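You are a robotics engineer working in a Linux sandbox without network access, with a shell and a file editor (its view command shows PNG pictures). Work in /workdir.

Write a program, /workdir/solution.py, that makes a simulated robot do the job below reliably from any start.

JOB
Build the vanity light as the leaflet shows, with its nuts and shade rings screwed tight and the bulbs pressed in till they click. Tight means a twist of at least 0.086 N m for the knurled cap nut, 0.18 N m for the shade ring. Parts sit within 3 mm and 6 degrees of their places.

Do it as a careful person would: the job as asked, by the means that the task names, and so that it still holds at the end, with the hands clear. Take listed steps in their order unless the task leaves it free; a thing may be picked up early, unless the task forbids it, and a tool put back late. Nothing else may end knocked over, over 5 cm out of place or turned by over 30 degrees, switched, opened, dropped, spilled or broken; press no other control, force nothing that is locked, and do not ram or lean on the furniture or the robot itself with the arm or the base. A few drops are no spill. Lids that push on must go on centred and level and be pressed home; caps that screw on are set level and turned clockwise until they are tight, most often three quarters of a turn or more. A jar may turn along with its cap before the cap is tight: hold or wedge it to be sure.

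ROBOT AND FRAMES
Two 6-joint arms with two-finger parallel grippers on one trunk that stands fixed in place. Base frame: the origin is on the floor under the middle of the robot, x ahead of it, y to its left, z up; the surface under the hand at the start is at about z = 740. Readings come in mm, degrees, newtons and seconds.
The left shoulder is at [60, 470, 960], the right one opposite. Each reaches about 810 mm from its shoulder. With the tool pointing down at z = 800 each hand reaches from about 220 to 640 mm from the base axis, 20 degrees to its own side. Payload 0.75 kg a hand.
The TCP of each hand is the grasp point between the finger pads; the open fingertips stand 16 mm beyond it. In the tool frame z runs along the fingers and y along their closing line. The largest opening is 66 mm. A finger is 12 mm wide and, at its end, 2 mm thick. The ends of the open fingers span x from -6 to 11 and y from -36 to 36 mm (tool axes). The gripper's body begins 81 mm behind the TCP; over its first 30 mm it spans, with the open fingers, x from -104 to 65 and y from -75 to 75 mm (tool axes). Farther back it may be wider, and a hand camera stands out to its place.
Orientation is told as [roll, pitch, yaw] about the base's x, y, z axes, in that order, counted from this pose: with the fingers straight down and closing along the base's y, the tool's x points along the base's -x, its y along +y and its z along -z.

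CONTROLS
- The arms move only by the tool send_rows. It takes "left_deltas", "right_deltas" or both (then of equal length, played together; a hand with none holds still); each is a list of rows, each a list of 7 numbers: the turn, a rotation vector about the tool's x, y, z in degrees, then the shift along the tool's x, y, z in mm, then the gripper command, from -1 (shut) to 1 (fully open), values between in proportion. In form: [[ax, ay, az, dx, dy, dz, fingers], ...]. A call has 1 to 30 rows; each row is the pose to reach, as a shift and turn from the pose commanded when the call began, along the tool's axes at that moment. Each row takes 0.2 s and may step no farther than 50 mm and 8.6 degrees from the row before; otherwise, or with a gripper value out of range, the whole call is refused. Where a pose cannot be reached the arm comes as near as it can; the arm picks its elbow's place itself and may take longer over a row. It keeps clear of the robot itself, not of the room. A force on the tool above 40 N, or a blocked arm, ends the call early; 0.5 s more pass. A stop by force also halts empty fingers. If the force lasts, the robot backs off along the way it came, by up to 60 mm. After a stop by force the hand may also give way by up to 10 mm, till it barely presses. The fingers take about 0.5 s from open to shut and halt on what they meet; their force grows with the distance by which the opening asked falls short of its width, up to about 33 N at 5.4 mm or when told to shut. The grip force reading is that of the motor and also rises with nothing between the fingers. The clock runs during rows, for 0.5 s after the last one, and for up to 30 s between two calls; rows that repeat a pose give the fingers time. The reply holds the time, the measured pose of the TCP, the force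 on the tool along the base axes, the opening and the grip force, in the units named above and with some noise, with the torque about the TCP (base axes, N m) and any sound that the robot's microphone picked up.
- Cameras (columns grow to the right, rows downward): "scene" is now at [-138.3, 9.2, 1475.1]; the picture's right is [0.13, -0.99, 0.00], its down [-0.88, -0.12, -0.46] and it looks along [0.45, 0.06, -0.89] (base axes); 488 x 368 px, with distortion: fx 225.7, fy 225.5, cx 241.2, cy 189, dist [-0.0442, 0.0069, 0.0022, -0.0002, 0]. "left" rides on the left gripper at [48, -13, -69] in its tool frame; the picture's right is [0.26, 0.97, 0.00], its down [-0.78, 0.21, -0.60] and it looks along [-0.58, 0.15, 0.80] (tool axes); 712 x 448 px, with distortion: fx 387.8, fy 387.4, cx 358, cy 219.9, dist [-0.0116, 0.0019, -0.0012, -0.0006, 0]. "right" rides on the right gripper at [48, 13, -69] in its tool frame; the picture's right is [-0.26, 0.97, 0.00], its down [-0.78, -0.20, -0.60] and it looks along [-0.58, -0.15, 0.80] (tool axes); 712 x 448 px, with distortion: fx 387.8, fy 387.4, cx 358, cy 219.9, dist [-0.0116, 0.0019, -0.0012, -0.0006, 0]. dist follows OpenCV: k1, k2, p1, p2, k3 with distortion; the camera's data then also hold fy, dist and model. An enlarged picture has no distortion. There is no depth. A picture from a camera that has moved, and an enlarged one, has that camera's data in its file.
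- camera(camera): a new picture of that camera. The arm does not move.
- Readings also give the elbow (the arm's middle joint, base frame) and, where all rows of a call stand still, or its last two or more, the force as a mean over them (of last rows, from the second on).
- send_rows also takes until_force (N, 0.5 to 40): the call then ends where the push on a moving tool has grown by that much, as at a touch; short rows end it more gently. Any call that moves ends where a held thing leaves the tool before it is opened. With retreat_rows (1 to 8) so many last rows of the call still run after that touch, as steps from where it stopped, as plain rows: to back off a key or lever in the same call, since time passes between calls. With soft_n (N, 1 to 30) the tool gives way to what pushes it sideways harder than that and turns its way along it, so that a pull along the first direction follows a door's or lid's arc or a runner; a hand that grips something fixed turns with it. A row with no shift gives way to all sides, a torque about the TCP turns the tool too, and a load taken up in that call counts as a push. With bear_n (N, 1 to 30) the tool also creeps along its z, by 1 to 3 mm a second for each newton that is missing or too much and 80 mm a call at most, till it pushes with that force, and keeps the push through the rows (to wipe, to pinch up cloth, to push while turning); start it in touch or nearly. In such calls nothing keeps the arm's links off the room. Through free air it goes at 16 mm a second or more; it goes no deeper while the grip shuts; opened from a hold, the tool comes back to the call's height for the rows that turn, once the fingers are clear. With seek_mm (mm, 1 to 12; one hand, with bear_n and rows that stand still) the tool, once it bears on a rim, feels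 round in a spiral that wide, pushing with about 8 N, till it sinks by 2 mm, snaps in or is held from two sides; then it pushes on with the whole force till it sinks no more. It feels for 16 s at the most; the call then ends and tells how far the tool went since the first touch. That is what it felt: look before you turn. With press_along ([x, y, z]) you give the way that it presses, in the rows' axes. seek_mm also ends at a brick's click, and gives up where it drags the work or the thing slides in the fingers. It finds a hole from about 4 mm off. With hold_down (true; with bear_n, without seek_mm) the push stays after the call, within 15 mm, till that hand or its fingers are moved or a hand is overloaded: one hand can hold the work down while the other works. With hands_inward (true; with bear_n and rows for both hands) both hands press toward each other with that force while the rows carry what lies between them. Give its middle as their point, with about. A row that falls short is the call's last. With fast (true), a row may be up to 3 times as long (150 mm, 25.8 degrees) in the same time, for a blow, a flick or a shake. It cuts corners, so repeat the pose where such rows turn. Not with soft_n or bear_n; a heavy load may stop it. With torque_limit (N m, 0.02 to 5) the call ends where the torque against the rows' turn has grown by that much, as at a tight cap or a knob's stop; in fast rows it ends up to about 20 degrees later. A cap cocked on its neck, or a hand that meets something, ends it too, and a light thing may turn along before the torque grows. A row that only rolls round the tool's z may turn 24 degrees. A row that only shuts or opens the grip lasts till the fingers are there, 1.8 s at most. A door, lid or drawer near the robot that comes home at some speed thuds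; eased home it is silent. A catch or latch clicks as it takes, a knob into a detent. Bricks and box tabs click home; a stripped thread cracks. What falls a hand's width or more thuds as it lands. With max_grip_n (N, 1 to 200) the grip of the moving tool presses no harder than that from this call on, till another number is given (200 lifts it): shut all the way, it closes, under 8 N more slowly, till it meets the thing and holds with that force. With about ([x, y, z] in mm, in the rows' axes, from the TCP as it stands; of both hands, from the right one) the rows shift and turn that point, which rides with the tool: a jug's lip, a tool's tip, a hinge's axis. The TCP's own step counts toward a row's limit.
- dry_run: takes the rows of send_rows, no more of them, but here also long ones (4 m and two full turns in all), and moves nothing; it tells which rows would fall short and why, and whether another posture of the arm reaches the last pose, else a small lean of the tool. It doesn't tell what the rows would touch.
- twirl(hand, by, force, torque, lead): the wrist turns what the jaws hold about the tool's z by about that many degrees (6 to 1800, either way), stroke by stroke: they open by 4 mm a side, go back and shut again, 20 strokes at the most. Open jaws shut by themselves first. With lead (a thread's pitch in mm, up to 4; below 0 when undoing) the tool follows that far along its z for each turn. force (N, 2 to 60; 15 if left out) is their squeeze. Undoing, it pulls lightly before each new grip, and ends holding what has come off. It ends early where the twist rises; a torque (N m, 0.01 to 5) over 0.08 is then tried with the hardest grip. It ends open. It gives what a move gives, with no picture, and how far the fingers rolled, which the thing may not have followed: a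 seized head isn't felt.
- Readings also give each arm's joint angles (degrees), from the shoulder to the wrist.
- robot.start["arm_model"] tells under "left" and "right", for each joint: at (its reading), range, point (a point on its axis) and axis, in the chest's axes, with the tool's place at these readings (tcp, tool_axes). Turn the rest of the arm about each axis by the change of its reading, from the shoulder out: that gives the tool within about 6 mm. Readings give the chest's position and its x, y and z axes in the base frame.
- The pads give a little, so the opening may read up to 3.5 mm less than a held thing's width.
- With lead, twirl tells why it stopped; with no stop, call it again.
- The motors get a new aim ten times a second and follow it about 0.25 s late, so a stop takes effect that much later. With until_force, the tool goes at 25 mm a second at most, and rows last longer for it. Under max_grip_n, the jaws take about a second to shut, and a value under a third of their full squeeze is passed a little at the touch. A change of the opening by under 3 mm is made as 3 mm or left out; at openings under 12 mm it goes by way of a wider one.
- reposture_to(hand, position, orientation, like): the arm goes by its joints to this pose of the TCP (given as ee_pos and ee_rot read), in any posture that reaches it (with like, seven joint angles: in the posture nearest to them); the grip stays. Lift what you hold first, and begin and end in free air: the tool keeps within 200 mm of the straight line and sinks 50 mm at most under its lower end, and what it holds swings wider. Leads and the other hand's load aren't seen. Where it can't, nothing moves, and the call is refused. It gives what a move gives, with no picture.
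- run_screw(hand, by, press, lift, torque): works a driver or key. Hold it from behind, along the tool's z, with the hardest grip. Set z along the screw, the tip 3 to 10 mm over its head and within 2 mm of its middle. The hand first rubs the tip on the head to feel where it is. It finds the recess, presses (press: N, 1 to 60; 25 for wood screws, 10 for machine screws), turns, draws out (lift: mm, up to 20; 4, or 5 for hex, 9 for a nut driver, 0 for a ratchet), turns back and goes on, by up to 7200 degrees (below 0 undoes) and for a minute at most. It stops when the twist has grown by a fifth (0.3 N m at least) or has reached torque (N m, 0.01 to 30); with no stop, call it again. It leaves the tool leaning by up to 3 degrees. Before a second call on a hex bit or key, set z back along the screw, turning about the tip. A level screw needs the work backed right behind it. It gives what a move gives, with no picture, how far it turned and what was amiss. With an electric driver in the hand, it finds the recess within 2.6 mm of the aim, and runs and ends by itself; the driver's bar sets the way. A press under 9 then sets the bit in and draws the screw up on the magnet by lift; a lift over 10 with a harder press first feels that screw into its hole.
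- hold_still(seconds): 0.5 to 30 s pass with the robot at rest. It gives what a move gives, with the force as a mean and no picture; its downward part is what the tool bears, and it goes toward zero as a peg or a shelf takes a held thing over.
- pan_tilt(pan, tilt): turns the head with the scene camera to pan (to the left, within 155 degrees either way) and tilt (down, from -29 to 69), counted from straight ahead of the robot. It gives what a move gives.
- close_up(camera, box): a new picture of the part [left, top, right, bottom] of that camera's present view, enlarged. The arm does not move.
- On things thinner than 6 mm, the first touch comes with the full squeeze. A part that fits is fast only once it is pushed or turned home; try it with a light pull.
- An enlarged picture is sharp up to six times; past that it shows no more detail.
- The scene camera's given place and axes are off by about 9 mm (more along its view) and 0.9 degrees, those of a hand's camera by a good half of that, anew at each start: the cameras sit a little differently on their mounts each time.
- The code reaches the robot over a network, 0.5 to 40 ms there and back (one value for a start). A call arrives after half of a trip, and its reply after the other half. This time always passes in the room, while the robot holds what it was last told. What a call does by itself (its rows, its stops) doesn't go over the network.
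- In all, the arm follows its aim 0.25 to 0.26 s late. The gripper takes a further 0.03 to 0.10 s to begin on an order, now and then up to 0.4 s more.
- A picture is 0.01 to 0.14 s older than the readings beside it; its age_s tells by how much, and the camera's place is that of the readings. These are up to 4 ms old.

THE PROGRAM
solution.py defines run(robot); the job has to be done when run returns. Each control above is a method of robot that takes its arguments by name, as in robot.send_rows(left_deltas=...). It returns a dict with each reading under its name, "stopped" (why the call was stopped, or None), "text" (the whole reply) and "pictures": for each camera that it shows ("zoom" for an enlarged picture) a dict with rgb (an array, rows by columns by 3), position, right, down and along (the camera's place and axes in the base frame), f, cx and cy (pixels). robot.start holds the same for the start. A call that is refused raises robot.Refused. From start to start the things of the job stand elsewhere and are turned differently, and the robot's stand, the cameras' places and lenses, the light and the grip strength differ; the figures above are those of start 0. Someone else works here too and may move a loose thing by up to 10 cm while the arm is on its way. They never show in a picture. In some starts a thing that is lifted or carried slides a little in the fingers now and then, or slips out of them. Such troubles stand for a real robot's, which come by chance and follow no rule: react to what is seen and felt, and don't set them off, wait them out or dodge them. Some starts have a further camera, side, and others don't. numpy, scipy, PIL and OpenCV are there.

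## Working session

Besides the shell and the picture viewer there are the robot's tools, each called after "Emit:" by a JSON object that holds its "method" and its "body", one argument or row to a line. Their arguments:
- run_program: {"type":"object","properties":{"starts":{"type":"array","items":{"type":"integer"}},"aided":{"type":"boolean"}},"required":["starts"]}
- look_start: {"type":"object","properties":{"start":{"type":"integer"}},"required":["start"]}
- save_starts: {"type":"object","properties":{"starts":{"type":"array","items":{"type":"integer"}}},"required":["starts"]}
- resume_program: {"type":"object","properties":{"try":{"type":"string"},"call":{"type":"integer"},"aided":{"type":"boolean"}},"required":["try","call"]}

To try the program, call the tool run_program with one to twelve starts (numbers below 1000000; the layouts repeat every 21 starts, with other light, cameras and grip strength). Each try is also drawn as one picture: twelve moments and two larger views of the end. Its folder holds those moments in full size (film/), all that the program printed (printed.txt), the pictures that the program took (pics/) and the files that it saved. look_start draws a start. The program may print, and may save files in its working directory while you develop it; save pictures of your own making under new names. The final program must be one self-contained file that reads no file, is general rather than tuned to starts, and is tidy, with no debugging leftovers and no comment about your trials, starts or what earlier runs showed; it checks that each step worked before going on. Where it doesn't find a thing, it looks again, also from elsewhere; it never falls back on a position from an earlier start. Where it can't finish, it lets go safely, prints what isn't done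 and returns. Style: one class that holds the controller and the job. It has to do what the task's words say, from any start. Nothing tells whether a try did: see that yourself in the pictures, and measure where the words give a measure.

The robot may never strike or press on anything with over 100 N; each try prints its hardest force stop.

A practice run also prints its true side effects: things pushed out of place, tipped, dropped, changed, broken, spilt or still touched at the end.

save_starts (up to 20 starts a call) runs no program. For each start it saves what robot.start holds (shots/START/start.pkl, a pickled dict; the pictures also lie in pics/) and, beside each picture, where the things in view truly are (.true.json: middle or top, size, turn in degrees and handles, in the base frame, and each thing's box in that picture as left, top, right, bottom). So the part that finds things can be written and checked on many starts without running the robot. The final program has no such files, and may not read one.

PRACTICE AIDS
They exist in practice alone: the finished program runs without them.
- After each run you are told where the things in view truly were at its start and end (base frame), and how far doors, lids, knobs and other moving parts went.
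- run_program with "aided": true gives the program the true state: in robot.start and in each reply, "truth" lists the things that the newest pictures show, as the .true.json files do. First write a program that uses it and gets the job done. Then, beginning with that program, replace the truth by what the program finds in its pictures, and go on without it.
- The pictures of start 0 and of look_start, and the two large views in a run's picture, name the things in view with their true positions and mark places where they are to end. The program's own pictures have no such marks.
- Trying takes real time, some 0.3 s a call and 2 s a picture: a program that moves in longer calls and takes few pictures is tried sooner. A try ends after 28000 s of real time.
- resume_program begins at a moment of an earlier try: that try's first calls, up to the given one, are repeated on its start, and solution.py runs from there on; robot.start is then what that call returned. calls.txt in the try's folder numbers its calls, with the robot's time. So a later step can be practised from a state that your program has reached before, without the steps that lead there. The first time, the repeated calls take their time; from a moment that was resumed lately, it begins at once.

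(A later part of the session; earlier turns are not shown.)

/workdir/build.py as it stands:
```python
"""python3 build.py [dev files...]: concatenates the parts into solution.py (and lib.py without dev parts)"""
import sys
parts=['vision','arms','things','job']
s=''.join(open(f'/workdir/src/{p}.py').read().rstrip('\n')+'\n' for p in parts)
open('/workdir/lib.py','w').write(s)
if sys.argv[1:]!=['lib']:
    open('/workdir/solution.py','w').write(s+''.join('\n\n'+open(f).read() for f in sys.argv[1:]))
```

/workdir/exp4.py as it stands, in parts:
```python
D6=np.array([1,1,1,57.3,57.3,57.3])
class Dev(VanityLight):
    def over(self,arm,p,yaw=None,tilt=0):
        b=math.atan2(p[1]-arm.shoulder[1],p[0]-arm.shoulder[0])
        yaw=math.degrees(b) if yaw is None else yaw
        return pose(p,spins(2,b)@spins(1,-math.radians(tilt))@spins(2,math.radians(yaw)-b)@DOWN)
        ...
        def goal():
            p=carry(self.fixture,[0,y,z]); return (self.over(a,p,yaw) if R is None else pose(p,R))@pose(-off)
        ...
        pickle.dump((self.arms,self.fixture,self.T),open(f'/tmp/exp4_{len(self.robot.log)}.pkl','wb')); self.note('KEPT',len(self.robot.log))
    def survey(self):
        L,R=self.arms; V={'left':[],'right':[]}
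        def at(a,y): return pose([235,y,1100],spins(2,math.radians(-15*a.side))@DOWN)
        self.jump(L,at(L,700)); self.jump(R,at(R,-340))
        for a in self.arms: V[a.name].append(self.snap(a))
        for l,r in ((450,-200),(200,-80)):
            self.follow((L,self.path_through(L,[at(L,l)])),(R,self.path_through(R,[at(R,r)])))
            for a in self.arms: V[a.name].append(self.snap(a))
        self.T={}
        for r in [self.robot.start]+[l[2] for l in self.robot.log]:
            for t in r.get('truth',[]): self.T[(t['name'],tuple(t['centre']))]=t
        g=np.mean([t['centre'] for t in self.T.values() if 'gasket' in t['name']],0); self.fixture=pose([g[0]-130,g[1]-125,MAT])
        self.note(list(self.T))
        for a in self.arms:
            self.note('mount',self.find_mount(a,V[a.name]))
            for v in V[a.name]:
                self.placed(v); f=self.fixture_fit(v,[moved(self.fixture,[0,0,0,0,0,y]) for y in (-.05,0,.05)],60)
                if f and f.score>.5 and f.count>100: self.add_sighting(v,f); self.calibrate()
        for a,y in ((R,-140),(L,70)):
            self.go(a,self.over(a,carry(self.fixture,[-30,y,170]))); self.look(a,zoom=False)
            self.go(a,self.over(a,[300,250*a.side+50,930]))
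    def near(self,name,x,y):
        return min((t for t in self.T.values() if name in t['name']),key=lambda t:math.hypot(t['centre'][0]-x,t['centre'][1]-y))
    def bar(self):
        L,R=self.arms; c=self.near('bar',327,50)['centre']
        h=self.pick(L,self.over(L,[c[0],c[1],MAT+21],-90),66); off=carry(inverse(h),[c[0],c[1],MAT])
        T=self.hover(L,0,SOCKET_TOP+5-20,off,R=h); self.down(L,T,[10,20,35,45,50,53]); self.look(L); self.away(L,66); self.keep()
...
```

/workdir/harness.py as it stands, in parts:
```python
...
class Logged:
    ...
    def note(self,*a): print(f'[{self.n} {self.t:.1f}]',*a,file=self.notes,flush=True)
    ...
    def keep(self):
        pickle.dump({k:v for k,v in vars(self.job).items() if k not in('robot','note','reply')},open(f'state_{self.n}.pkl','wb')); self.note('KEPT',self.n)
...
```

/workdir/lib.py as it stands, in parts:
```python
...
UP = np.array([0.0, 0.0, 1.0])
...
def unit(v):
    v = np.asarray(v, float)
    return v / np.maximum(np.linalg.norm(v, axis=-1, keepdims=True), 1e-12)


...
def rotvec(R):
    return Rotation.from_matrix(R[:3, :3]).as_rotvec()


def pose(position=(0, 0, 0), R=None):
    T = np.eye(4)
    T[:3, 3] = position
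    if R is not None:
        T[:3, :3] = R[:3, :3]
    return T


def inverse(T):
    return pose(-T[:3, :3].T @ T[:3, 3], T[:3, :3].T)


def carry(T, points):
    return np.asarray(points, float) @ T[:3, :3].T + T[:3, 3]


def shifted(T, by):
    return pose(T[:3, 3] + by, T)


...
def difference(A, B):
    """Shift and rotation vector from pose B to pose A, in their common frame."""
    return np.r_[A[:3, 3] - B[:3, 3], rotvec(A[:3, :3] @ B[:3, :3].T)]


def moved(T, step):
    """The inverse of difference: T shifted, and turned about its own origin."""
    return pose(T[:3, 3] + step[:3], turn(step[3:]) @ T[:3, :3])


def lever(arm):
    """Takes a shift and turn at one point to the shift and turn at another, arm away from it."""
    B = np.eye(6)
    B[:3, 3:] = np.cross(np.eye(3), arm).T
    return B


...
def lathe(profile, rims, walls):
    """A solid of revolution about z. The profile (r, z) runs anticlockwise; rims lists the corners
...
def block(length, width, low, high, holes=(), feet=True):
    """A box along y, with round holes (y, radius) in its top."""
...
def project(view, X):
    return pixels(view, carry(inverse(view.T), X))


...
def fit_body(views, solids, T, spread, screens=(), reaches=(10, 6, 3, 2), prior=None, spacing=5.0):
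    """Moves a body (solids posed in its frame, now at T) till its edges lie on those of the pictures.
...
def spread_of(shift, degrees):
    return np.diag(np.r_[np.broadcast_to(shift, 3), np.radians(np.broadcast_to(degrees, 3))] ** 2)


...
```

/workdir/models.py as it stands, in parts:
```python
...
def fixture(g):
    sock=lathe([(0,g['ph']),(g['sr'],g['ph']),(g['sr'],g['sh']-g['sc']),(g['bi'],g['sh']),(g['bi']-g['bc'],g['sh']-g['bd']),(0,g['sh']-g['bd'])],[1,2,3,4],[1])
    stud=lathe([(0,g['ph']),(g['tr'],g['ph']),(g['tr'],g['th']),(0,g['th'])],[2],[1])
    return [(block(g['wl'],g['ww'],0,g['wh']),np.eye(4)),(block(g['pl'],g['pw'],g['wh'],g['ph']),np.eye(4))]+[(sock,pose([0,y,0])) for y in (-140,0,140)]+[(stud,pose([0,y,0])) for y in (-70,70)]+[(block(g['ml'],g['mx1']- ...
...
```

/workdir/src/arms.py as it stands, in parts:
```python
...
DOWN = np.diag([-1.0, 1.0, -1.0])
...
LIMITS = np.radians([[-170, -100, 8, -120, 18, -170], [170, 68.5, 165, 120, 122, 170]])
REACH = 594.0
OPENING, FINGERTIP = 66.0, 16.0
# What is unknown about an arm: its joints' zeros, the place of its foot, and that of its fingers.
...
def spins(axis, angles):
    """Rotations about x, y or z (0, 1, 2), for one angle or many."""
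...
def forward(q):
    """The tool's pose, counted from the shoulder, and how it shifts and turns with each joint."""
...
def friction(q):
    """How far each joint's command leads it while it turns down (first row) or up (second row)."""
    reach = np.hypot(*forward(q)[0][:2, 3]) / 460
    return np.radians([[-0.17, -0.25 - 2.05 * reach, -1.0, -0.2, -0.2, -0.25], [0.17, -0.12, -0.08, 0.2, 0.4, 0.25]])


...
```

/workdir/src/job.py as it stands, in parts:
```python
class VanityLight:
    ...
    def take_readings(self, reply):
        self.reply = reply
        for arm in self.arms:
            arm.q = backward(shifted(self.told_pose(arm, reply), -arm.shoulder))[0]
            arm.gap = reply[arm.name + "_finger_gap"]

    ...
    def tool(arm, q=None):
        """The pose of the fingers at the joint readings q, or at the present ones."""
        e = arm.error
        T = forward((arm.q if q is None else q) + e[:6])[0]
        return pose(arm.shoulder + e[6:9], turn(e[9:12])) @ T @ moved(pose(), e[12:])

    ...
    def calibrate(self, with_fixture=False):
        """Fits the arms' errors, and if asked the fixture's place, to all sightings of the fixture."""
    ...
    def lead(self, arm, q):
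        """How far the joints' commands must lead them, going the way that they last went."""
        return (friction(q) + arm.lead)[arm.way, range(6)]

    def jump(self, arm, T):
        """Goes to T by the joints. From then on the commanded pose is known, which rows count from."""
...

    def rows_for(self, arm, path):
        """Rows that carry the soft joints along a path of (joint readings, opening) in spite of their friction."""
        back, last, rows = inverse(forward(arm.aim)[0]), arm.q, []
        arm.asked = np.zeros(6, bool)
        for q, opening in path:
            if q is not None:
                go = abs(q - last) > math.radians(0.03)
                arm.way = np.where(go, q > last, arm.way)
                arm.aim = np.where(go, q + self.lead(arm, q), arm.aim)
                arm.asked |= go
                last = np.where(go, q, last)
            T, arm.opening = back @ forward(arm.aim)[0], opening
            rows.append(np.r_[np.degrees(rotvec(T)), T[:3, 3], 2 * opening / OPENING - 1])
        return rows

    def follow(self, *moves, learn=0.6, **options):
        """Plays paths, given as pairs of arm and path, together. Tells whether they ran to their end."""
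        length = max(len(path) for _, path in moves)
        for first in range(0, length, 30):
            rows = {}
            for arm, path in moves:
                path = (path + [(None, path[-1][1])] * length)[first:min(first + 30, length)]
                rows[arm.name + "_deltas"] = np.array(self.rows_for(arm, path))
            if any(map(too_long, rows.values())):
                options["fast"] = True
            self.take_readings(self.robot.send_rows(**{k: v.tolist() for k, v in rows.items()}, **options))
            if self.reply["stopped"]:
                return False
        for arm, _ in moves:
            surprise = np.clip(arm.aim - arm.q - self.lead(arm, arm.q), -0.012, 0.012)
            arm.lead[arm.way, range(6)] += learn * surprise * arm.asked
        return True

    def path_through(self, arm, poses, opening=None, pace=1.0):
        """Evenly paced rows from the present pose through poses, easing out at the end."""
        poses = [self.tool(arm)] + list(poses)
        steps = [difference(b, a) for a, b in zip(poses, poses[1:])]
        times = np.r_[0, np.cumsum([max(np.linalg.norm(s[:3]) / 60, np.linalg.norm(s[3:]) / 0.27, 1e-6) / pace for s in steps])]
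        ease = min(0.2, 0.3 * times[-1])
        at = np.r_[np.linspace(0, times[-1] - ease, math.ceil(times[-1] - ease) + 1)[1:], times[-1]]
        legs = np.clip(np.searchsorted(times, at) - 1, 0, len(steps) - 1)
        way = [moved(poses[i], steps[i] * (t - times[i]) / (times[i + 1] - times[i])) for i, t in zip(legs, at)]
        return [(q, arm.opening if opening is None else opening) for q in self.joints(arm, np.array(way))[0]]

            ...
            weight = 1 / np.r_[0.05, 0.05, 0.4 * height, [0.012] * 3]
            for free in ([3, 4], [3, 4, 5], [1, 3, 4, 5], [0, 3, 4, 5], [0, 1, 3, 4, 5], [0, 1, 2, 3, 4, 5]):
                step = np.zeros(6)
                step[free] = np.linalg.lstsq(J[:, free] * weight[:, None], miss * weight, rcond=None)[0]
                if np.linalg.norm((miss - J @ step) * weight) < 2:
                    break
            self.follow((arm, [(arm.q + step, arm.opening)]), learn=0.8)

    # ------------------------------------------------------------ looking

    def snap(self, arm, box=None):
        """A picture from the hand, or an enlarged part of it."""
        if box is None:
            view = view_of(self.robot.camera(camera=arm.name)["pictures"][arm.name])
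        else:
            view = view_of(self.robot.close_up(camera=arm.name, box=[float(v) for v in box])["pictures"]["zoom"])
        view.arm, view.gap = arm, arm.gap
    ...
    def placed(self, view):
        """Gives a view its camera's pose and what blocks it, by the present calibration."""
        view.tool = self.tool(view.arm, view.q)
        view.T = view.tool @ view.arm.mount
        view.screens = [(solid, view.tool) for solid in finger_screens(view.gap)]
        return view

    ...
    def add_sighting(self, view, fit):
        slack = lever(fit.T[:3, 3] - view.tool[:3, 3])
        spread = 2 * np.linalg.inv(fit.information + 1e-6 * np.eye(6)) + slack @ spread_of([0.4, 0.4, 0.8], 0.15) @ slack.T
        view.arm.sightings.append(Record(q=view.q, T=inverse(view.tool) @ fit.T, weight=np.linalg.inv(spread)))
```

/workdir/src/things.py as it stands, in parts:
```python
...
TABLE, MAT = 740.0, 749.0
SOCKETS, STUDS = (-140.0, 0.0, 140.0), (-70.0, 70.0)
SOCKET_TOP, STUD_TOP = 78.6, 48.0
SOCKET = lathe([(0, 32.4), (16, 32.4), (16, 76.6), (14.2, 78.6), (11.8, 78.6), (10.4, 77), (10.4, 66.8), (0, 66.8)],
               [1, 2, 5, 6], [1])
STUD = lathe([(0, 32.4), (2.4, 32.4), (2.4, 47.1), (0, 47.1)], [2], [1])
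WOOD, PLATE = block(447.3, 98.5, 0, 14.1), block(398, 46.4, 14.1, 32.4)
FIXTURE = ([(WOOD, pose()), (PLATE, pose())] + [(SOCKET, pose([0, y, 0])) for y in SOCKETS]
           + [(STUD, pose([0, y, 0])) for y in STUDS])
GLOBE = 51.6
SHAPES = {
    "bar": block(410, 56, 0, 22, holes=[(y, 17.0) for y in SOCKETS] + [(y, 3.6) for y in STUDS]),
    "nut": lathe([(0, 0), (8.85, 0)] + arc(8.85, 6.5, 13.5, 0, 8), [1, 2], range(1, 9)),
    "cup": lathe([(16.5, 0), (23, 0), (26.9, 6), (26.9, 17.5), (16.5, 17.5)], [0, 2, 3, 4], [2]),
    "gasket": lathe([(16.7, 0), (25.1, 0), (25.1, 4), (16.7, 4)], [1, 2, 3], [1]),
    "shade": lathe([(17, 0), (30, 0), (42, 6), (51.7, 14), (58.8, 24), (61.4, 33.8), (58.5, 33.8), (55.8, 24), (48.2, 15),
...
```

```bash
cd /workdir
python3 - <<'E'
s=open('/workdir/src/arms.py').read()
s=s.replace("""    return np.radians([[-0.17, -0.25 - 2.05 * reach, -1.0, -0.2, -0.2, -0.25], [0.17, -0.12, -0.08, 0.2, 0.4, 0.25]])""",
"""    return np.radians([[-0.17, -0.25 - 2.2 * reach, -0.8, -0.2, -0.35, -0.25], [0.17, -0.35 * reach, 0.2, 0.2, 0.28, 0.25]])""")
s=s.replace("""REACH = 594.0""","""REACH = 594.0
LEAST_STEP = np.radians([0.05, 0.15, 0.15, 0.05, 0.05, 0.1])""")
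open('/workdir/src/arms.py','w').write(s)
s=open('/workdir/src/job.py').read()
a=s.index("    def rows_for"); b=s.index("    def path_through")
s=s[:a]+'''    def rows_for(self, arm, path):
        """Rows that carry the soft joints along a path of (joint readings, opening) in spite of their friction."""
        back, last, rows = inverse(forward(arm.aim)[0]), arm.q, []
        arm.asked = np.zeros(6, bool)
        for q, opening in path:
            if q is not None:
                go = abs(q - last) > np.where((q > last) == arm.way, 0.3, 1) * LEAST_STEP
                arm.way = np.where(go, q > last, arm.way)
                arm.aim = np.where(go, q + self.lead(arm, q), arm.aim)
                arm.asked |= go
                last = np.where(go, q, last)
            T, arm.opening = back @ forward(arm.aim)[0], opening
            rows.append(np.r_[np.degrees(rotvec(T)), T[:3, 3], 2 * opening / OPENING - 1])
        return rows

    def follow(self, *moves, learn=True, **options):
        """Plays paths, given as pairs of arm and path, together. Tells whether they ran to their end."""
        length = max(len(path) for _, path in moves)
        for first in range(0, length, 30):
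            rows = {}
            for arm, path in moves:
                path = (path + [(None, path[-1][1])] * length)[first:min(first + 30, length)]
                rows[arm.name + "_deltas"] = np.array(self.rows_for(arm, path))
            if any(map(too_long, rows.values())):
                options["fast"] = True
            self.take_readings(self.robot.send_rows(**{k: v.tolist() for k, v in rows.items()}, **options))
            if self.reply["stopped"]:
                for arm, _ in moves:
                    arm.aim = arm.q
                return False
        for arm, _ in moves:
            if learn and self.joints(arm, self.tool(arm))[1] < 580:
                surprise = np.clip(arm.aim - arm.q - self.lead(arm, arm.q), -0.006, 0.006)
                arm.lead[arm.way, range(6)] += 0.25 * surprise * arm.asked
        return True

'''+s[b:]
a=s.index("    def path_through"); b=s.index("    # ------------------------------------------------------------ looking")
s=s[:a]+'''    def path_through(self, arm, poses, opening=None, pace=1.0, taut=False):
        """Evenly paced rows from the present pose through poses, easing out at the end. If taut, a first row
        takes up the joints' slack, so that the tool sets out straight."""
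        poses = [self.tool(arm)] + list(poses)
        steps = [difference(b, a) for a, b in zip(poses, poses[1:])]
        times = np.r_[0, np.cumsum([max(np.linalg.norm(s[:3]) / 60, np.linalg.norm(s[3:]) / 0.27, 1e-6) / pace for s in steps])]
        ease = min(0.2, 0.3 * times[-1])
        at = np.r_[np.linspace(0, times[-1] - ease, math.ceil(times[-1] - ease) + 1)[1:], times[-1]]
        legs = np.clip(np.searchsorted(times, at) - 1, 0, len(steps) - 1)
        way = [moved(poses[i], steps[i] * (t - times[i]) / (times[i + 1] - times[i])) for i, t in zip(legs, at)]
        joints = list(self.joints(arm, np.array(way))[0])
        if taut:
            joints.insert(0, arm.q + np.clip(joints[0] - arm.q, -1.1 * LEAST_STEP, 1.1 * LEAST_STEP))
        return [(q, arm.opening if opening is None else opening) for q in joints]

    def go(self, arm, *poses, opening=None, pace=1.0, taut=False, **options):
        return self.follow((arm, self.path_through(arm, poses, opening, pace, taut)), **options)

    def settle(self, arm, goal, point, within, way=UP):
        """Brings a point of the tool's frame onto the line along way on which it lies at the pose goal.
        The wrist does the fine part. Returns how far off the point still is."""
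        across = np.eye(3) - np.outer(way, way)
        for attempt in range(4):
            T = self.tool(arm)
            miss = difference(goal @ pose(point), T @ pose(point))
            off = np.linalg.norm(across @ miss[:3])
            if off < within * (1 + 0.3 * attempt) and abs(miss[:3] @ way) < 3 or attempt == 3:
                return off
            J = lever(T[:3, :3] @ point) @ forward(arm.q + arm.error[:6])[1]
            weight = np.diag([0, 0, 0] + [1 / 0.012] * 3)
            weight[:3, :3] = across / 0.05 + np.outer(way, way) / 1.6
            for free in ([3, 4], [3, 4, 5], [0, 3, 4, 5], [0, 2, 3, 4, 5], [0, 1, 2, 3, 4, 5]):
                step = np.zeros(6)
                step[free] = np.linalg.lstsq(weight @ J[:, free], weight @ miss, rcond=None)[0]
                if np.linalg.norm(weight @ (miss - J @ step)) < 1.8:
                    break
            self.follow((arm, [(arm.q + step, arm.opening)]))

'''+s[b:]
open('/workdir/src/job.py','w').write(s)
s=open('/workdir/src/things.py').read()
s=s.replace("SOCKET_TOP, STUD_TOP = 78.6, 48.0","SOCKET_TOP, STUD_TOP, BAR_TOP = 80.0, 49.5, 38.0")
s=s.replace("""SOCKET = lathe([(0, 32.4), (16, 32.4), (16, 76.6), (14.2, 78.6), (11.8, 78.6), (10.4, 77), (10.4, 66.8), (0, 66.8)],
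               [1, 2, 5, 6], [1])""","""SOCKET = lathe([(0, 33.8), (16, 33.8), (16, 78), (14.2, 80), (11.8, 80), (10.4, 78.4), (10.4, 68.2), (0, 68.2)], [1, 2, 5, 6], [1])""")
s=s.replace("(0, 32.4), (2.4, 32.4), (2.4, 47.1), (0, 47.1)","(0, 33.8), (2.4, 33.8), (2.4, 48.5), (0, 48.5)").replace("0, 14.1), block(398, 46.4, 14.1, 32.4)","0, 15.5), block(398, 46.4, 15.5, 33.8)")
open('/workdir/src/things.py','w').write(s)

s=open('/workdir/exp4.py').read()
sv=s[s.index('    def survey(self)'):s.index('    def bar(self)')]
sv=sv.replace("""        for a,y in ((R,-140),(L,70)):
            self.go(a,self.over(a,carry(self.fixture,[-30,y,170]))); self.look(a,zoom=False)
            self.go(a,self.over(a,[300,250*a.side+50,930]))
""","")
open('/workdir/exp7.py','w').write('''D6=np.array([1,1,1,57.3,57.3,57.3])
class Dev(VanityLight):
'''+sv+'''    def over(self,arm,p,yaw=None):
        b=math.atan2(p[1]-arm.shoulder[1],p[0]-arm.shoulder[0])
        return pose(p,spins(2,b if yaw is None else math.radians(yaw))@DOWN)
    def state(self,a,tag,T=None):
        r=self.reply; t=self.tool(a)
        self.note(tag,'tcp',t[:3,3]-self.fixture[:3,3],'err',None if T is None else difference(t,T)*D6,'F',r[a.name+'_force'],'Tz',r[a.name+'_ft_torque'][2],'q6 %.1f'%np.degrees(a.q[5]),'gap',a.gap,'grip',r[a.name+'_grasp_force'])
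    def look(self,a,zoom=False,fit=False):
        v=self.last=self.snap(a)
        if fit:
            f=fit_body([v],FIXTURE[:1]+FIXTURE[2:]+(self.mounted or FIXTURE[1:2]),self.fixture,spread_of(4,1),[(SHAPES[a.held.kind],v.tool@a.held.T)] if a.held else [],reaches=(14,10,6,3,2))
            self.note('look',round(f.score,2),f.count,difference(f.T@inverse(self.fixture)@v.tool,v.tool)*D6)
            if f.score>.45 and f.count>60: self.add_sighting(v,f); self.calibrate(); self.placed(v)
        if zoom:
            u=project(v,carry(v.tool,[1.5,0,18])); self.snap(a,[u[0]-178,max(u[1]-112,0),u[0]+178,max(u[1]-112,0)+224])
        for t in self.robot.log[-1][2].get('truth',[]):
            if np.linalg.norm(np.array(t['centre'])-v.tool[:3,3])<80: self.note('   truth',t['name'],np.array(t['centre'])-self.fixture[:3,3],'in tool',carry(inverse(v.tool),t['centre']),t['yaw'],t['tilt'])
        return v
    def follow(self,*m,may=False,**k):
        ok=super().follow(*m,**k); assert ok or may; return ok
    def fitpart(self,v,kind,T,spread,least=.45):
        S=SHAPES[kind]; f=fit_body([v],[(S,pose(-S.middle))],T@pose(S.middle),spread,reaches=(20,14,8,4,2)); P=f.T@pose(-S.middle)
        self.note('fit',kind,round(f.score,2),f.count,difference(P,T)*D6,'in tool',(inverse(v.tool)@P)[:3,3]); assert f.score>least; return P
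    def fly(self,a,P,opening=None,z=905):
        top=self.tool(a); top[2,3]=max(top[2,3],z); Q=P.copy(); Q[2,3]=max(Q[2,3],z); self.go(a,top,Q,P,opening=opening)
    def pick(self,a,kind,P,grip,open_to,spread=spread_of([5,5,2],1),rise=30,**k):
        self.fly(a,P@grip@pose([0,0,-65]),open_to); P=self.fitpart(self.look(a),kind,P,spread); T=P@grip
        pre=T@pose([0,0,-(8 if kind in('gasket','bar','cup') else 14)-(SHAPES[kind].middle[2]*2-4 if kind!='bulb' and kind!='shade' else 8)])
        self.go(a,pre,taut=True); self.state(a,'pre',pre); self.note('settle',self.settle(a,pre,np.array([0,0,16.]),0.7,T[:3,2]))
        self.go(a,T,pace=.5); self.state(a,'at',T); self.follow((a,[(None,0)]),**k); self.state(a,'shut',T); H=inverse(self.tool(a))@P
        T=self.tool(a); self.go(a,shifted(T,[0,0,rise]),pace=.25,taut=True); self.state(a,'lifted',shifted(T,[0,0,rise])); v=self.look(a)
        a.held=Record(kind=kind,T=inverse(v.tool)@self.fitpart(v,kind,v.tool@H,spread_of(2,4),.35))
    def best(self,a,poses,q6=0):
        q,d=self.joints(a,np.array(poses)); cost=np.maximum(d-560,0)/10+(np.maximum(LIMITS[0]-q,0)+np.maximum(q-LIMITS[1],0)).sum(1)*100+abs(q[:,5]-q6)*.5+abs(q[:,3])*.5+np.maximum(.7-q[:,4],0)*5
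        i=np.argmin(cost); self.note('best',i,cost[i],np.degrees(q[i]),d[i]); return i
    def spun(self,a,p,grip,q6=0):
        Rs=[spins(2,t) for t in np.radians(np.arange(0,360,10))]
        return pose(p,Rs[self.best(a,[pose(p,R)@grip for R in Rs],q6)])
    def onto(self,a,y,z,R=None,q6=0):
        P=self.spun(a,carry(self.fixture,[0,y,z]),inverse(a.held.T),q6) if R is None else pose(carry(self.fixture,[0,y,z]),R)
        self.fly(a,shifted(P@inverse(a.held.T),[0,0,35]),z=880); self.look(a,fit=True); T=P@inverse(a.held.T); self.go(a,T,taut=True); self.state(a,'hover',T)
        v=self.look(a,zoom=True,fit=a.held.kind!='bar'); a.held.T=inverse(v.tool)@self.fitpart(v,a.held.kind,v.tool@a.held.T,spread_of(1,2),.3); T=P@inverse(a.held.T)
        self.note('settle',self.settle(a,T,a.held.T[:3,3],0.45)); self.state(a,'settled',T); return T
    def down(self,a,T,steps):
        for d in steps:
            G=shifted(T,[0,0,-d]); ok=self.go(a,G,pace=.2,learn=False,may=True); self.state(a,f'down {d}',G)
            if self.tool(a)[2,3]-G[2,3]>3.5 or not ok: return False
        return True
    def raw(self,a,name,**k):
        self.take_readings(getattr(self.robot,name)(**k)); self.state(a,name)
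        if self.reply['stopped']: a.aim=a.q
    def rows(self,a,rows,**k): self.raw(a,'send_rows',**{a.name+'_deltas':rows},**k)
    def still(self,a,n=3,**k): self.rows(a,[[0,0,0,0,0,0,2*a.opening/66-1]]*n,**k)
    def leave(self,a,opening,kind,y,z,**k):
        self.follow((a,[(None,opening)]),**k); self.state(a,'open'); self.jump(a,self.tool(a)@pose([0,0,-50])); a.held=None; self.mounted.append((SHAPES[kind],pose([0,y,z]))); self.look(a,zoom=True,fit=True); self.last=None; self.robot.keep()
    def foot(self,name,x,y):
        t=self.near(name,x,y); return np.array(t['centre'])-[0,0,t['size'][2]/2]
    def upright(self,a,kind,name,x,y,tips,open_to,q6=0,**k):
        grip=pose([0,0,tips+16],DOWN)@pose([-1.5,0,0]); self.pick(a,kind,self.spun(a,self.foot(name,x,y),grip,q6),grip,open_to,**k)
    def screw(self,a,open_to,limit):
        for stroke in range(4):
            n=int((math.radians(168)-a.q[5])/math.radians(24)); self.note('stroke rows',n)
            for part in (n//2,n-n//2):
                self.rows(a,[[0,0,24*(i+1),0,0,0,-1] for i in range(part)],bear_n=3,torque_limit=limit)
                if self.reply['stopped']: break
            if self.reply['stopped']: break
            self.look(a); o=2*open_to/66-1
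            self.rows(a,[[0,0,0,0,0,0,o]]+[[0,0,-24*(i+1),0,0,0,o] for i in range(7)]); self.rows(a,[[0,0,-24*(i+1),0,0,0,o] for i in range(6)]+[[0,0,-144,0,0,0,-1]])
        self.look(a,zoom=True)
        for d in (2,2,2):
            self.rows(a,[[0,0,d,0,0,0,-1]]*3)
        self.look(a)
    def nut(self):
        L,R=self.arms; self.go(R,self.over(R,[330,-330,950]))
        self.pick(L,'bar',pose(self.foot('bar',327,50)),pose([0,0,21],spins(2,-math.pi/2)@DOWN),66)
        T=self.onto(L,0,SOCKET_TOP+3-19,R=np.eye(3))
        if not self.down(L,T,[10,20,44,51]) and self.tool(L)[2,3]>MAT+42: self.still(L,bear_n=4,seek_mm=3)
        self.leave(L,66,'bar',0,16); self.go(L,self.over(L,[330,330,950]))
        self.upright(R,'nut','nut',420,-320,3,34); T=self.onto(R,-70,STUD_TOP+3,q6=-2)
        self.down(R,T,[6,10,14]); self.look(R); self.last=None; self.robot.keep()
        if self.tool(R)[2,3]-T[2,3]>-4.5: self.still(R,bear_n=4,seek_mm=3); self.look(R)
        self.screw(R,26,.12); self.leave(R,30,'nut',-70,38)
    def shade(self,a,x,y,sy):
        t=math.radians(18); d=np.array([-1.,0,0]); z=-UP*math.cos(t)-d*math.sin(t); xx=np.cross(UP,d)*a.side
        grip=pose(d*57.3+UP*23.7,np.c_[xx,np.cross(z,xx),z])@pose([-4,0,-16]); p=self.foot('dish',x,y)
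        P=pose(p,spins(2,math.atan2(p[1]-a.shoulder[1],p[0]-60))); self.best(a,[P@grip]); self.pick(a,'shade',P,grip,22)
        p=carry(self.fixture,[0,sy,0]); T=self.onto(a,sy,SOCKET_TOP+4,spins(2,math.atan2(p[1]-a.shoulder[1],p[0]-60))); self.down(a,T,[10,26,48]); self.look(a); self.leave(a,16,'shade',sy,35)
    def ring(self):
        L,R=self.arms; self.go(L,self.over(L,[330,400,950])); self.shade(R,562,-307,-140)
        self.upright(R,'ring','ring',548,-157,6,60); T=self.onto(R,-140,SOCKET_TOP+3); self.down(R,T,[7,12,18,24]); self.look(R); self.last=None; self.robot.keep()
        if self.tool(R)[2,3]-T[2,3]>-5: self.still(R,bear_n=4,seek_mm=3); self.look(R)
        self.raw(R,'twirl',hand='right',by=500,force=20,torque=0.3,lead=2.5); self.look(R); self.leave(R,56,'ring',-140,62)
    def bulb(self):
        L,R=self.arms; self.go(R,self.over(R,[330,-330,950]))
        self.upright(L,'gasket','gasket',573,255,-1.5,64); T=self.onto(L,0,SOCKET_TOP+3); self.down(L,T,[8,25]); self.look(L); self.leave(L,60,'gasket',0,35)
        c=np.array(self.near('bulb',342,574)['centre']); S=SHAPES['bulb']; mid=pose(-S.middle)
        self.fly(L,self.over(L,c+[-20,0,130]),66); v=self.look(L)
        f=max((fit_body([v],[(S,mid)],pose(c,spins(2,a)@spins(1,math.radians(76))),spread_of(4,[3,3,15]),reaches=(20,14,8,4,2)) for a in np.arange(12)*math.pi/6),key=lambda f:f.score)
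        B=f.T@mid; self.note('bulb',f.score,B[:3,3],B[:3,2]); b=unit(-B[:3,2]*[1,1,0]); t=math.radians(40)
        z=-UP*math.cos(t)+b*math.sin(t); x=UP*math.sin(t)+b*math.cos(t); T=pose(carry(B,[0,0,GLOBE]),np.c_[x,np.cross(z,x),z])@pose([-3,0,-8]); self.best(L,[T])
        self.pick(L,'bulb',B,inverse(B)@T,64,spread=spread_of(4,4),rise=50)
        R0=self.spun(L,carry(self.fixture,[0,140,SOCKET_TOP]),inverse(L.held.T)); self.go(L,shifted(self.tool(L),[0,0,90]),pose([380,300,880],R0)@inverse(L.held.T))
        T=self.onto(L,140,SOCKET_TOP+4,R0); self.last=None; self.robot.keep(); self.down(L,T,[8,12,16]); self.look(L); way=(-L.held.T[:3,2]).tolist()
        for n in (8,16,24):
            self.still(L,n=5,bear_n=n,press_along=way); self.look(L)
            if 'click' in self.robot.log[-2][2]['text']: break
        self.leave(L,58,'bulb',140,68)
    def main(self):
        self.survey(); [self.nut,self.ring,self.bulb][int(os.getcwd().split('start')[-1])//21]()
''')
E
python3 build.py exp7.py harness.py && python3 -c "import solution"
```

```text
(no output)
```

Emit:
{"method": "run_program", "body": {
  "starts": [5,26,47],
  "aided": true
}}

```text
start 5: the program ran to its end; ended at 47 s after 38 calls; force stops 0; side effects: none; picture: runs/012_start5/film.png
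truly, at the start (base frame, mm): lamp cover bar middle [327.0, 50.0, 760.0], turned -90.0 degrees; socket cup middle [344.0, -206.0, 758.0], turned -76.0 degrees; shade gasket middle [573.0, 255.0, 759.0], turned 90.0 degrees; frosted dish shade middle [370.0, 375.0, 766.0], turned 90.0 degrees; socket cup middle [356.0, -387.0, 758.0], turned -162.0 degrees; shade gasket middle [573.0, 175.0, 759.0], turned 90.0 degrees; frosted dish shade middle [559.0, 383.0, 766.0], turned 161.0 degrees; socket cup middle [424.0, -265.0, 758.0], turned -113.0 degrees; shade gasket middle [573.0, 95.0, 759.0], turned 90.0 degrees; frosted dish shade middle [562.0, -307.0, 766.0], turned 28.0 degrees; knurled cap nut middle [420.0, -320.0, 759.0], turned 90.0 degrees; knurled cap nut middle [276.0, -386.0, 750.0], turned 142.0 degrees; shade ring middle [548.0, -157.0, 759.0], turned 80.0 degrees; push-in bulb middle [342.0, 574.0, 759.0], turned -162.0 degrees; shade ring middle [611.0, -47.0, 759.0], turned 128.0 degrees; shade ring middle [621.0, -163.0, 759.0], turned -129.0 degrees
truly, at the end (base frame, mm): lamp cover bar middle [443.0, 50.0, 776.0], turned -90.0 degrees; socket cup middle [344.0, -206.0, 758.0], turned -76.0 degrees; shade gasket middle [573.0, 255.0, 759.0], turned 90.0 degrees; frosted dish shade middle [370.0, 375.0, 766.0], turned 90.0 degrees; socket cup middle [356.0, -387.0, 758.0], turned -162.0 degrees; shade gasket middle [573.0, 175.0, 759.0], turned 90.0 degrees; frosted dish shade middle [559.0, 383.0, 766.0], turned 161.0 degrees; socket cup middle [424.0, -265.0, 758.0], turned -113.0 degrees; shade gasket middle [573.0, 95.0, 759.0], turned 90.0 degrees; frosted dish shade middle [562.0, -307.0, 766.0], turned 28.0 degrees; knurled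 cap nut middle [420.0, -320.0, 759.0], turned 90.0 degrees; knurled cap nut middle [276.0, -386.0, 750.0], turned 142.0 degrees; shade ring middle [548.0, -157.0, 759.0], turned 80.0 degrees; push-in bulb middle [342.0, 574.0, 759.0], turned -162.0 degrees; shade ring middle [611.0, -47.0, 759.0], turned 128.0 degrees; push-in bulb middle [511.0, 544.0, 763.0], turned 27.0 degrees
ne 728, in fitpart
    self.note('fit',kind,round(f.score,2),f.count,difference(P,T)*D6,'in tool',(inverse(v.tool)@P)[:3,3]); assert f.score>least; return P
                                                                                                                  ^^^^^^^^^^^^^
AssertionError

start 26: the program ran to its end; ended at 107 s after 62 calls; force stops 0; side effects: none; picture: runs/012_start26/film.png
truly, at the start (base frame, mm): lamp cover bar middle [327.0, 50.0, 760.0], turned -90.0 degrees; socket cup middle [344.0, -206.0, 758.0], turned -76.0 degrees; shade gasket middle [573.0, 255.0, 759.0], turned 90.0 degrees; frosted dish shade middle [370.0, 375.0, 766.0], turned 90.0 degrees; socket cup middle [356.0, -387.0, 758.0], turned -162.0 degrees; shade gasket middle [573.0, 175.0, 759.0], turned 90.0 degrees; frosted dish shade middle [559.0, 383.0, 766.0], turned 161.0 degrees; socket cup middle [424.0, -265.0, 758.0], turned -113.0 degrees; shade gasket middle [573.0, 95.0, 759.0], turned 90.0 degrees; frosted dish shade middle [562.0, -307.0, 766.0], turned 28.0 degrees; knurled cap nut middle [420.0, -320.0, 759.0], turned 90.0 degrees; knurled cap nut middle [276.0, -386.0, 750.0], turned 142.0 degrees; shade ring middle [548.0, -157.0, 759.0], turned 80.0 degrees; push-in bulb middle [342.0, 574.0, 759.0], turned -162.0 degrees; shade ring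 middle [611.0, -47.0, 759.0], turned 128.0 degrees; push-in bulb middle [511.0, 544.0, 763.0], turned 27.0 degrees
truly, at the end (base frame, mm): lamp cover bar middle [327.0, 50.0, 760.0], turned -90.0 degrees; socket cup middle [344.0, -206.0, 758.0], turned -76.0 degrees; shade gasket middle [573.0, 255.0, 759.0], turned 90.0 degrees; frosted dish shade middle [370.0, 375.0, 766.0], turned 90.0 degrees; socket cup middle [356.0, -387.0, 758.0], turned -162.0 degrees; shade gasket middle [573.0, 175.0, 759.0], turned 90.0 degrees; frosted dish shade middle [559.0, 383.0, 766.0], turned 161.0 degrees; socket cup middle [424.0, -265.0, 758.0], turned -113.0 degrees; shade gasket middle [573.0, 95.0, 759.0], turned 90.0 degrees; frosted dish shade middle [442.0, -91.0, 800.0], turned 53.0 degrees; knurled cap nut middle [420.0, -320.0, 759.0], turned 90.0 degrees; knurled cap nut middle [276.0, -386.0, 750.0], turned 142.0 degrees; shade ring middle [443.0, -90.0, 829.0], turned -67.0 degrees; push-in bulb middle [342.0, 574.0, 759.0], turned -162.0 degrees; shade ring middle [611.0, -47.0, 759.0], turned 128.0 degrees; push-in bulb middle [511.0, 544.0, 763.0], turned 27.0 degrees

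start 47: the program ran to its end; ended at 13 s after 13 calls; force stops 0; side effects: none; picture: runs/012_start47/film.png
truly, at the start (base frame, mm): lamp cover bar middle [327.0, 50.0, 760.0], turned -90.0 degrees; socket cup middle [344.0, -206.0, 758.0], turned -76.0 degrees; shade gasket middle [573.0, 255.0, 759.0], turned 90.0 degrees; frosted dish shade middle [370.0, 375.0, 766.0], turned 90.0 degrees; socket cup middle [356.0, -387.0, 758.0], turned -162.0 degrees; shade gasket middle [573.0, 175.0, 759.0], turned 90.0 degrees; frosted dish shade middle [559.0, 383.0, 766.0], turned 161.0 degrees; socket cup middle [424.0, -265.0, 758.0], turned -113.0 degrees; shade gasket middle [573.0, 95.0, 759.0], turned 90.0 degrees; frosted dish shade middle [562.0, -307.0, 766.0], turned 28.0 degrees; knurled cap nut middle [420.0, -320.0, 759.0], turned 90.0 degrees; knurled cap nut middle [276.0, -386.0, 750.0], turned 142.0 degrees; shade ring middle [548.0, -157.0, 759.0], turned 80.0 degrees; push-in bulb middle [342.0, 574.0, 759.0], turned -162.0 degrees; shade ring middle [611.0, -47.0, 759.0], turned 128.0 degrees; push-in bulb middle [512.0, 544.0, 763.0], turned 27.0 degrees
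truly, at the end (base frame, mm): lamp cover bar middle [327.0, 50.0, 760.0], turned -90.0 degrees; socket cup middle [344.0, -206.0, 758.0], turned -76.0 degrees; shade gasket middle [573.0, 255.0, 759.0], turned 90.0 degrees; frosted dish shade middle [370.0, 375.0, 766.0], turned 90.0 degrees; socket cup middle [356.0, -387.0, 758.0], turned -162.0 degrees; shade gasket middle [573.0, 175.0, 759.0], turned 90.0 degrees; frosted dish shade middle [559.0, 383.0, 766.0], turned 161.0 degrees; socket cup middle [424.0, -265.0, 758.0], turned -113.0 degrees; shade gasket middle [573.0, 95.0, 759.0], turned 90.0 degrees; frosted dish shade middle [562.0, -307.0, 766.0], turned 28.0 degrees; knurled cap nut middle [420.0, -320.0, 759.0], turned 90.0 degrees; knurled cap nut middle [276.0, -386.0, 750.0], turned 142.0 degrees; shade ring middle [548.0, -157.0, 759.0], turned 80.0 degrees; push-in bulb middle [342.0, 574.0, 759.0], turned -162.0 degrees; shade ring middle [611.0, -47.0, 759.0], turned 128.0 degrees; push-in bulb middle [512.0, 544.0, 763.0], turned 27.0 degrees
ne 728, in fitpart
    self.note('fit',kind,round(f.score,2),f.count,difference(P,T)*D6,'in tool',(inverse(v.tool)@P)[:3,3]); assert f.score>least; return P
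                                                                                                                  ^^^^^^^^^^^^^
AssertionError
```

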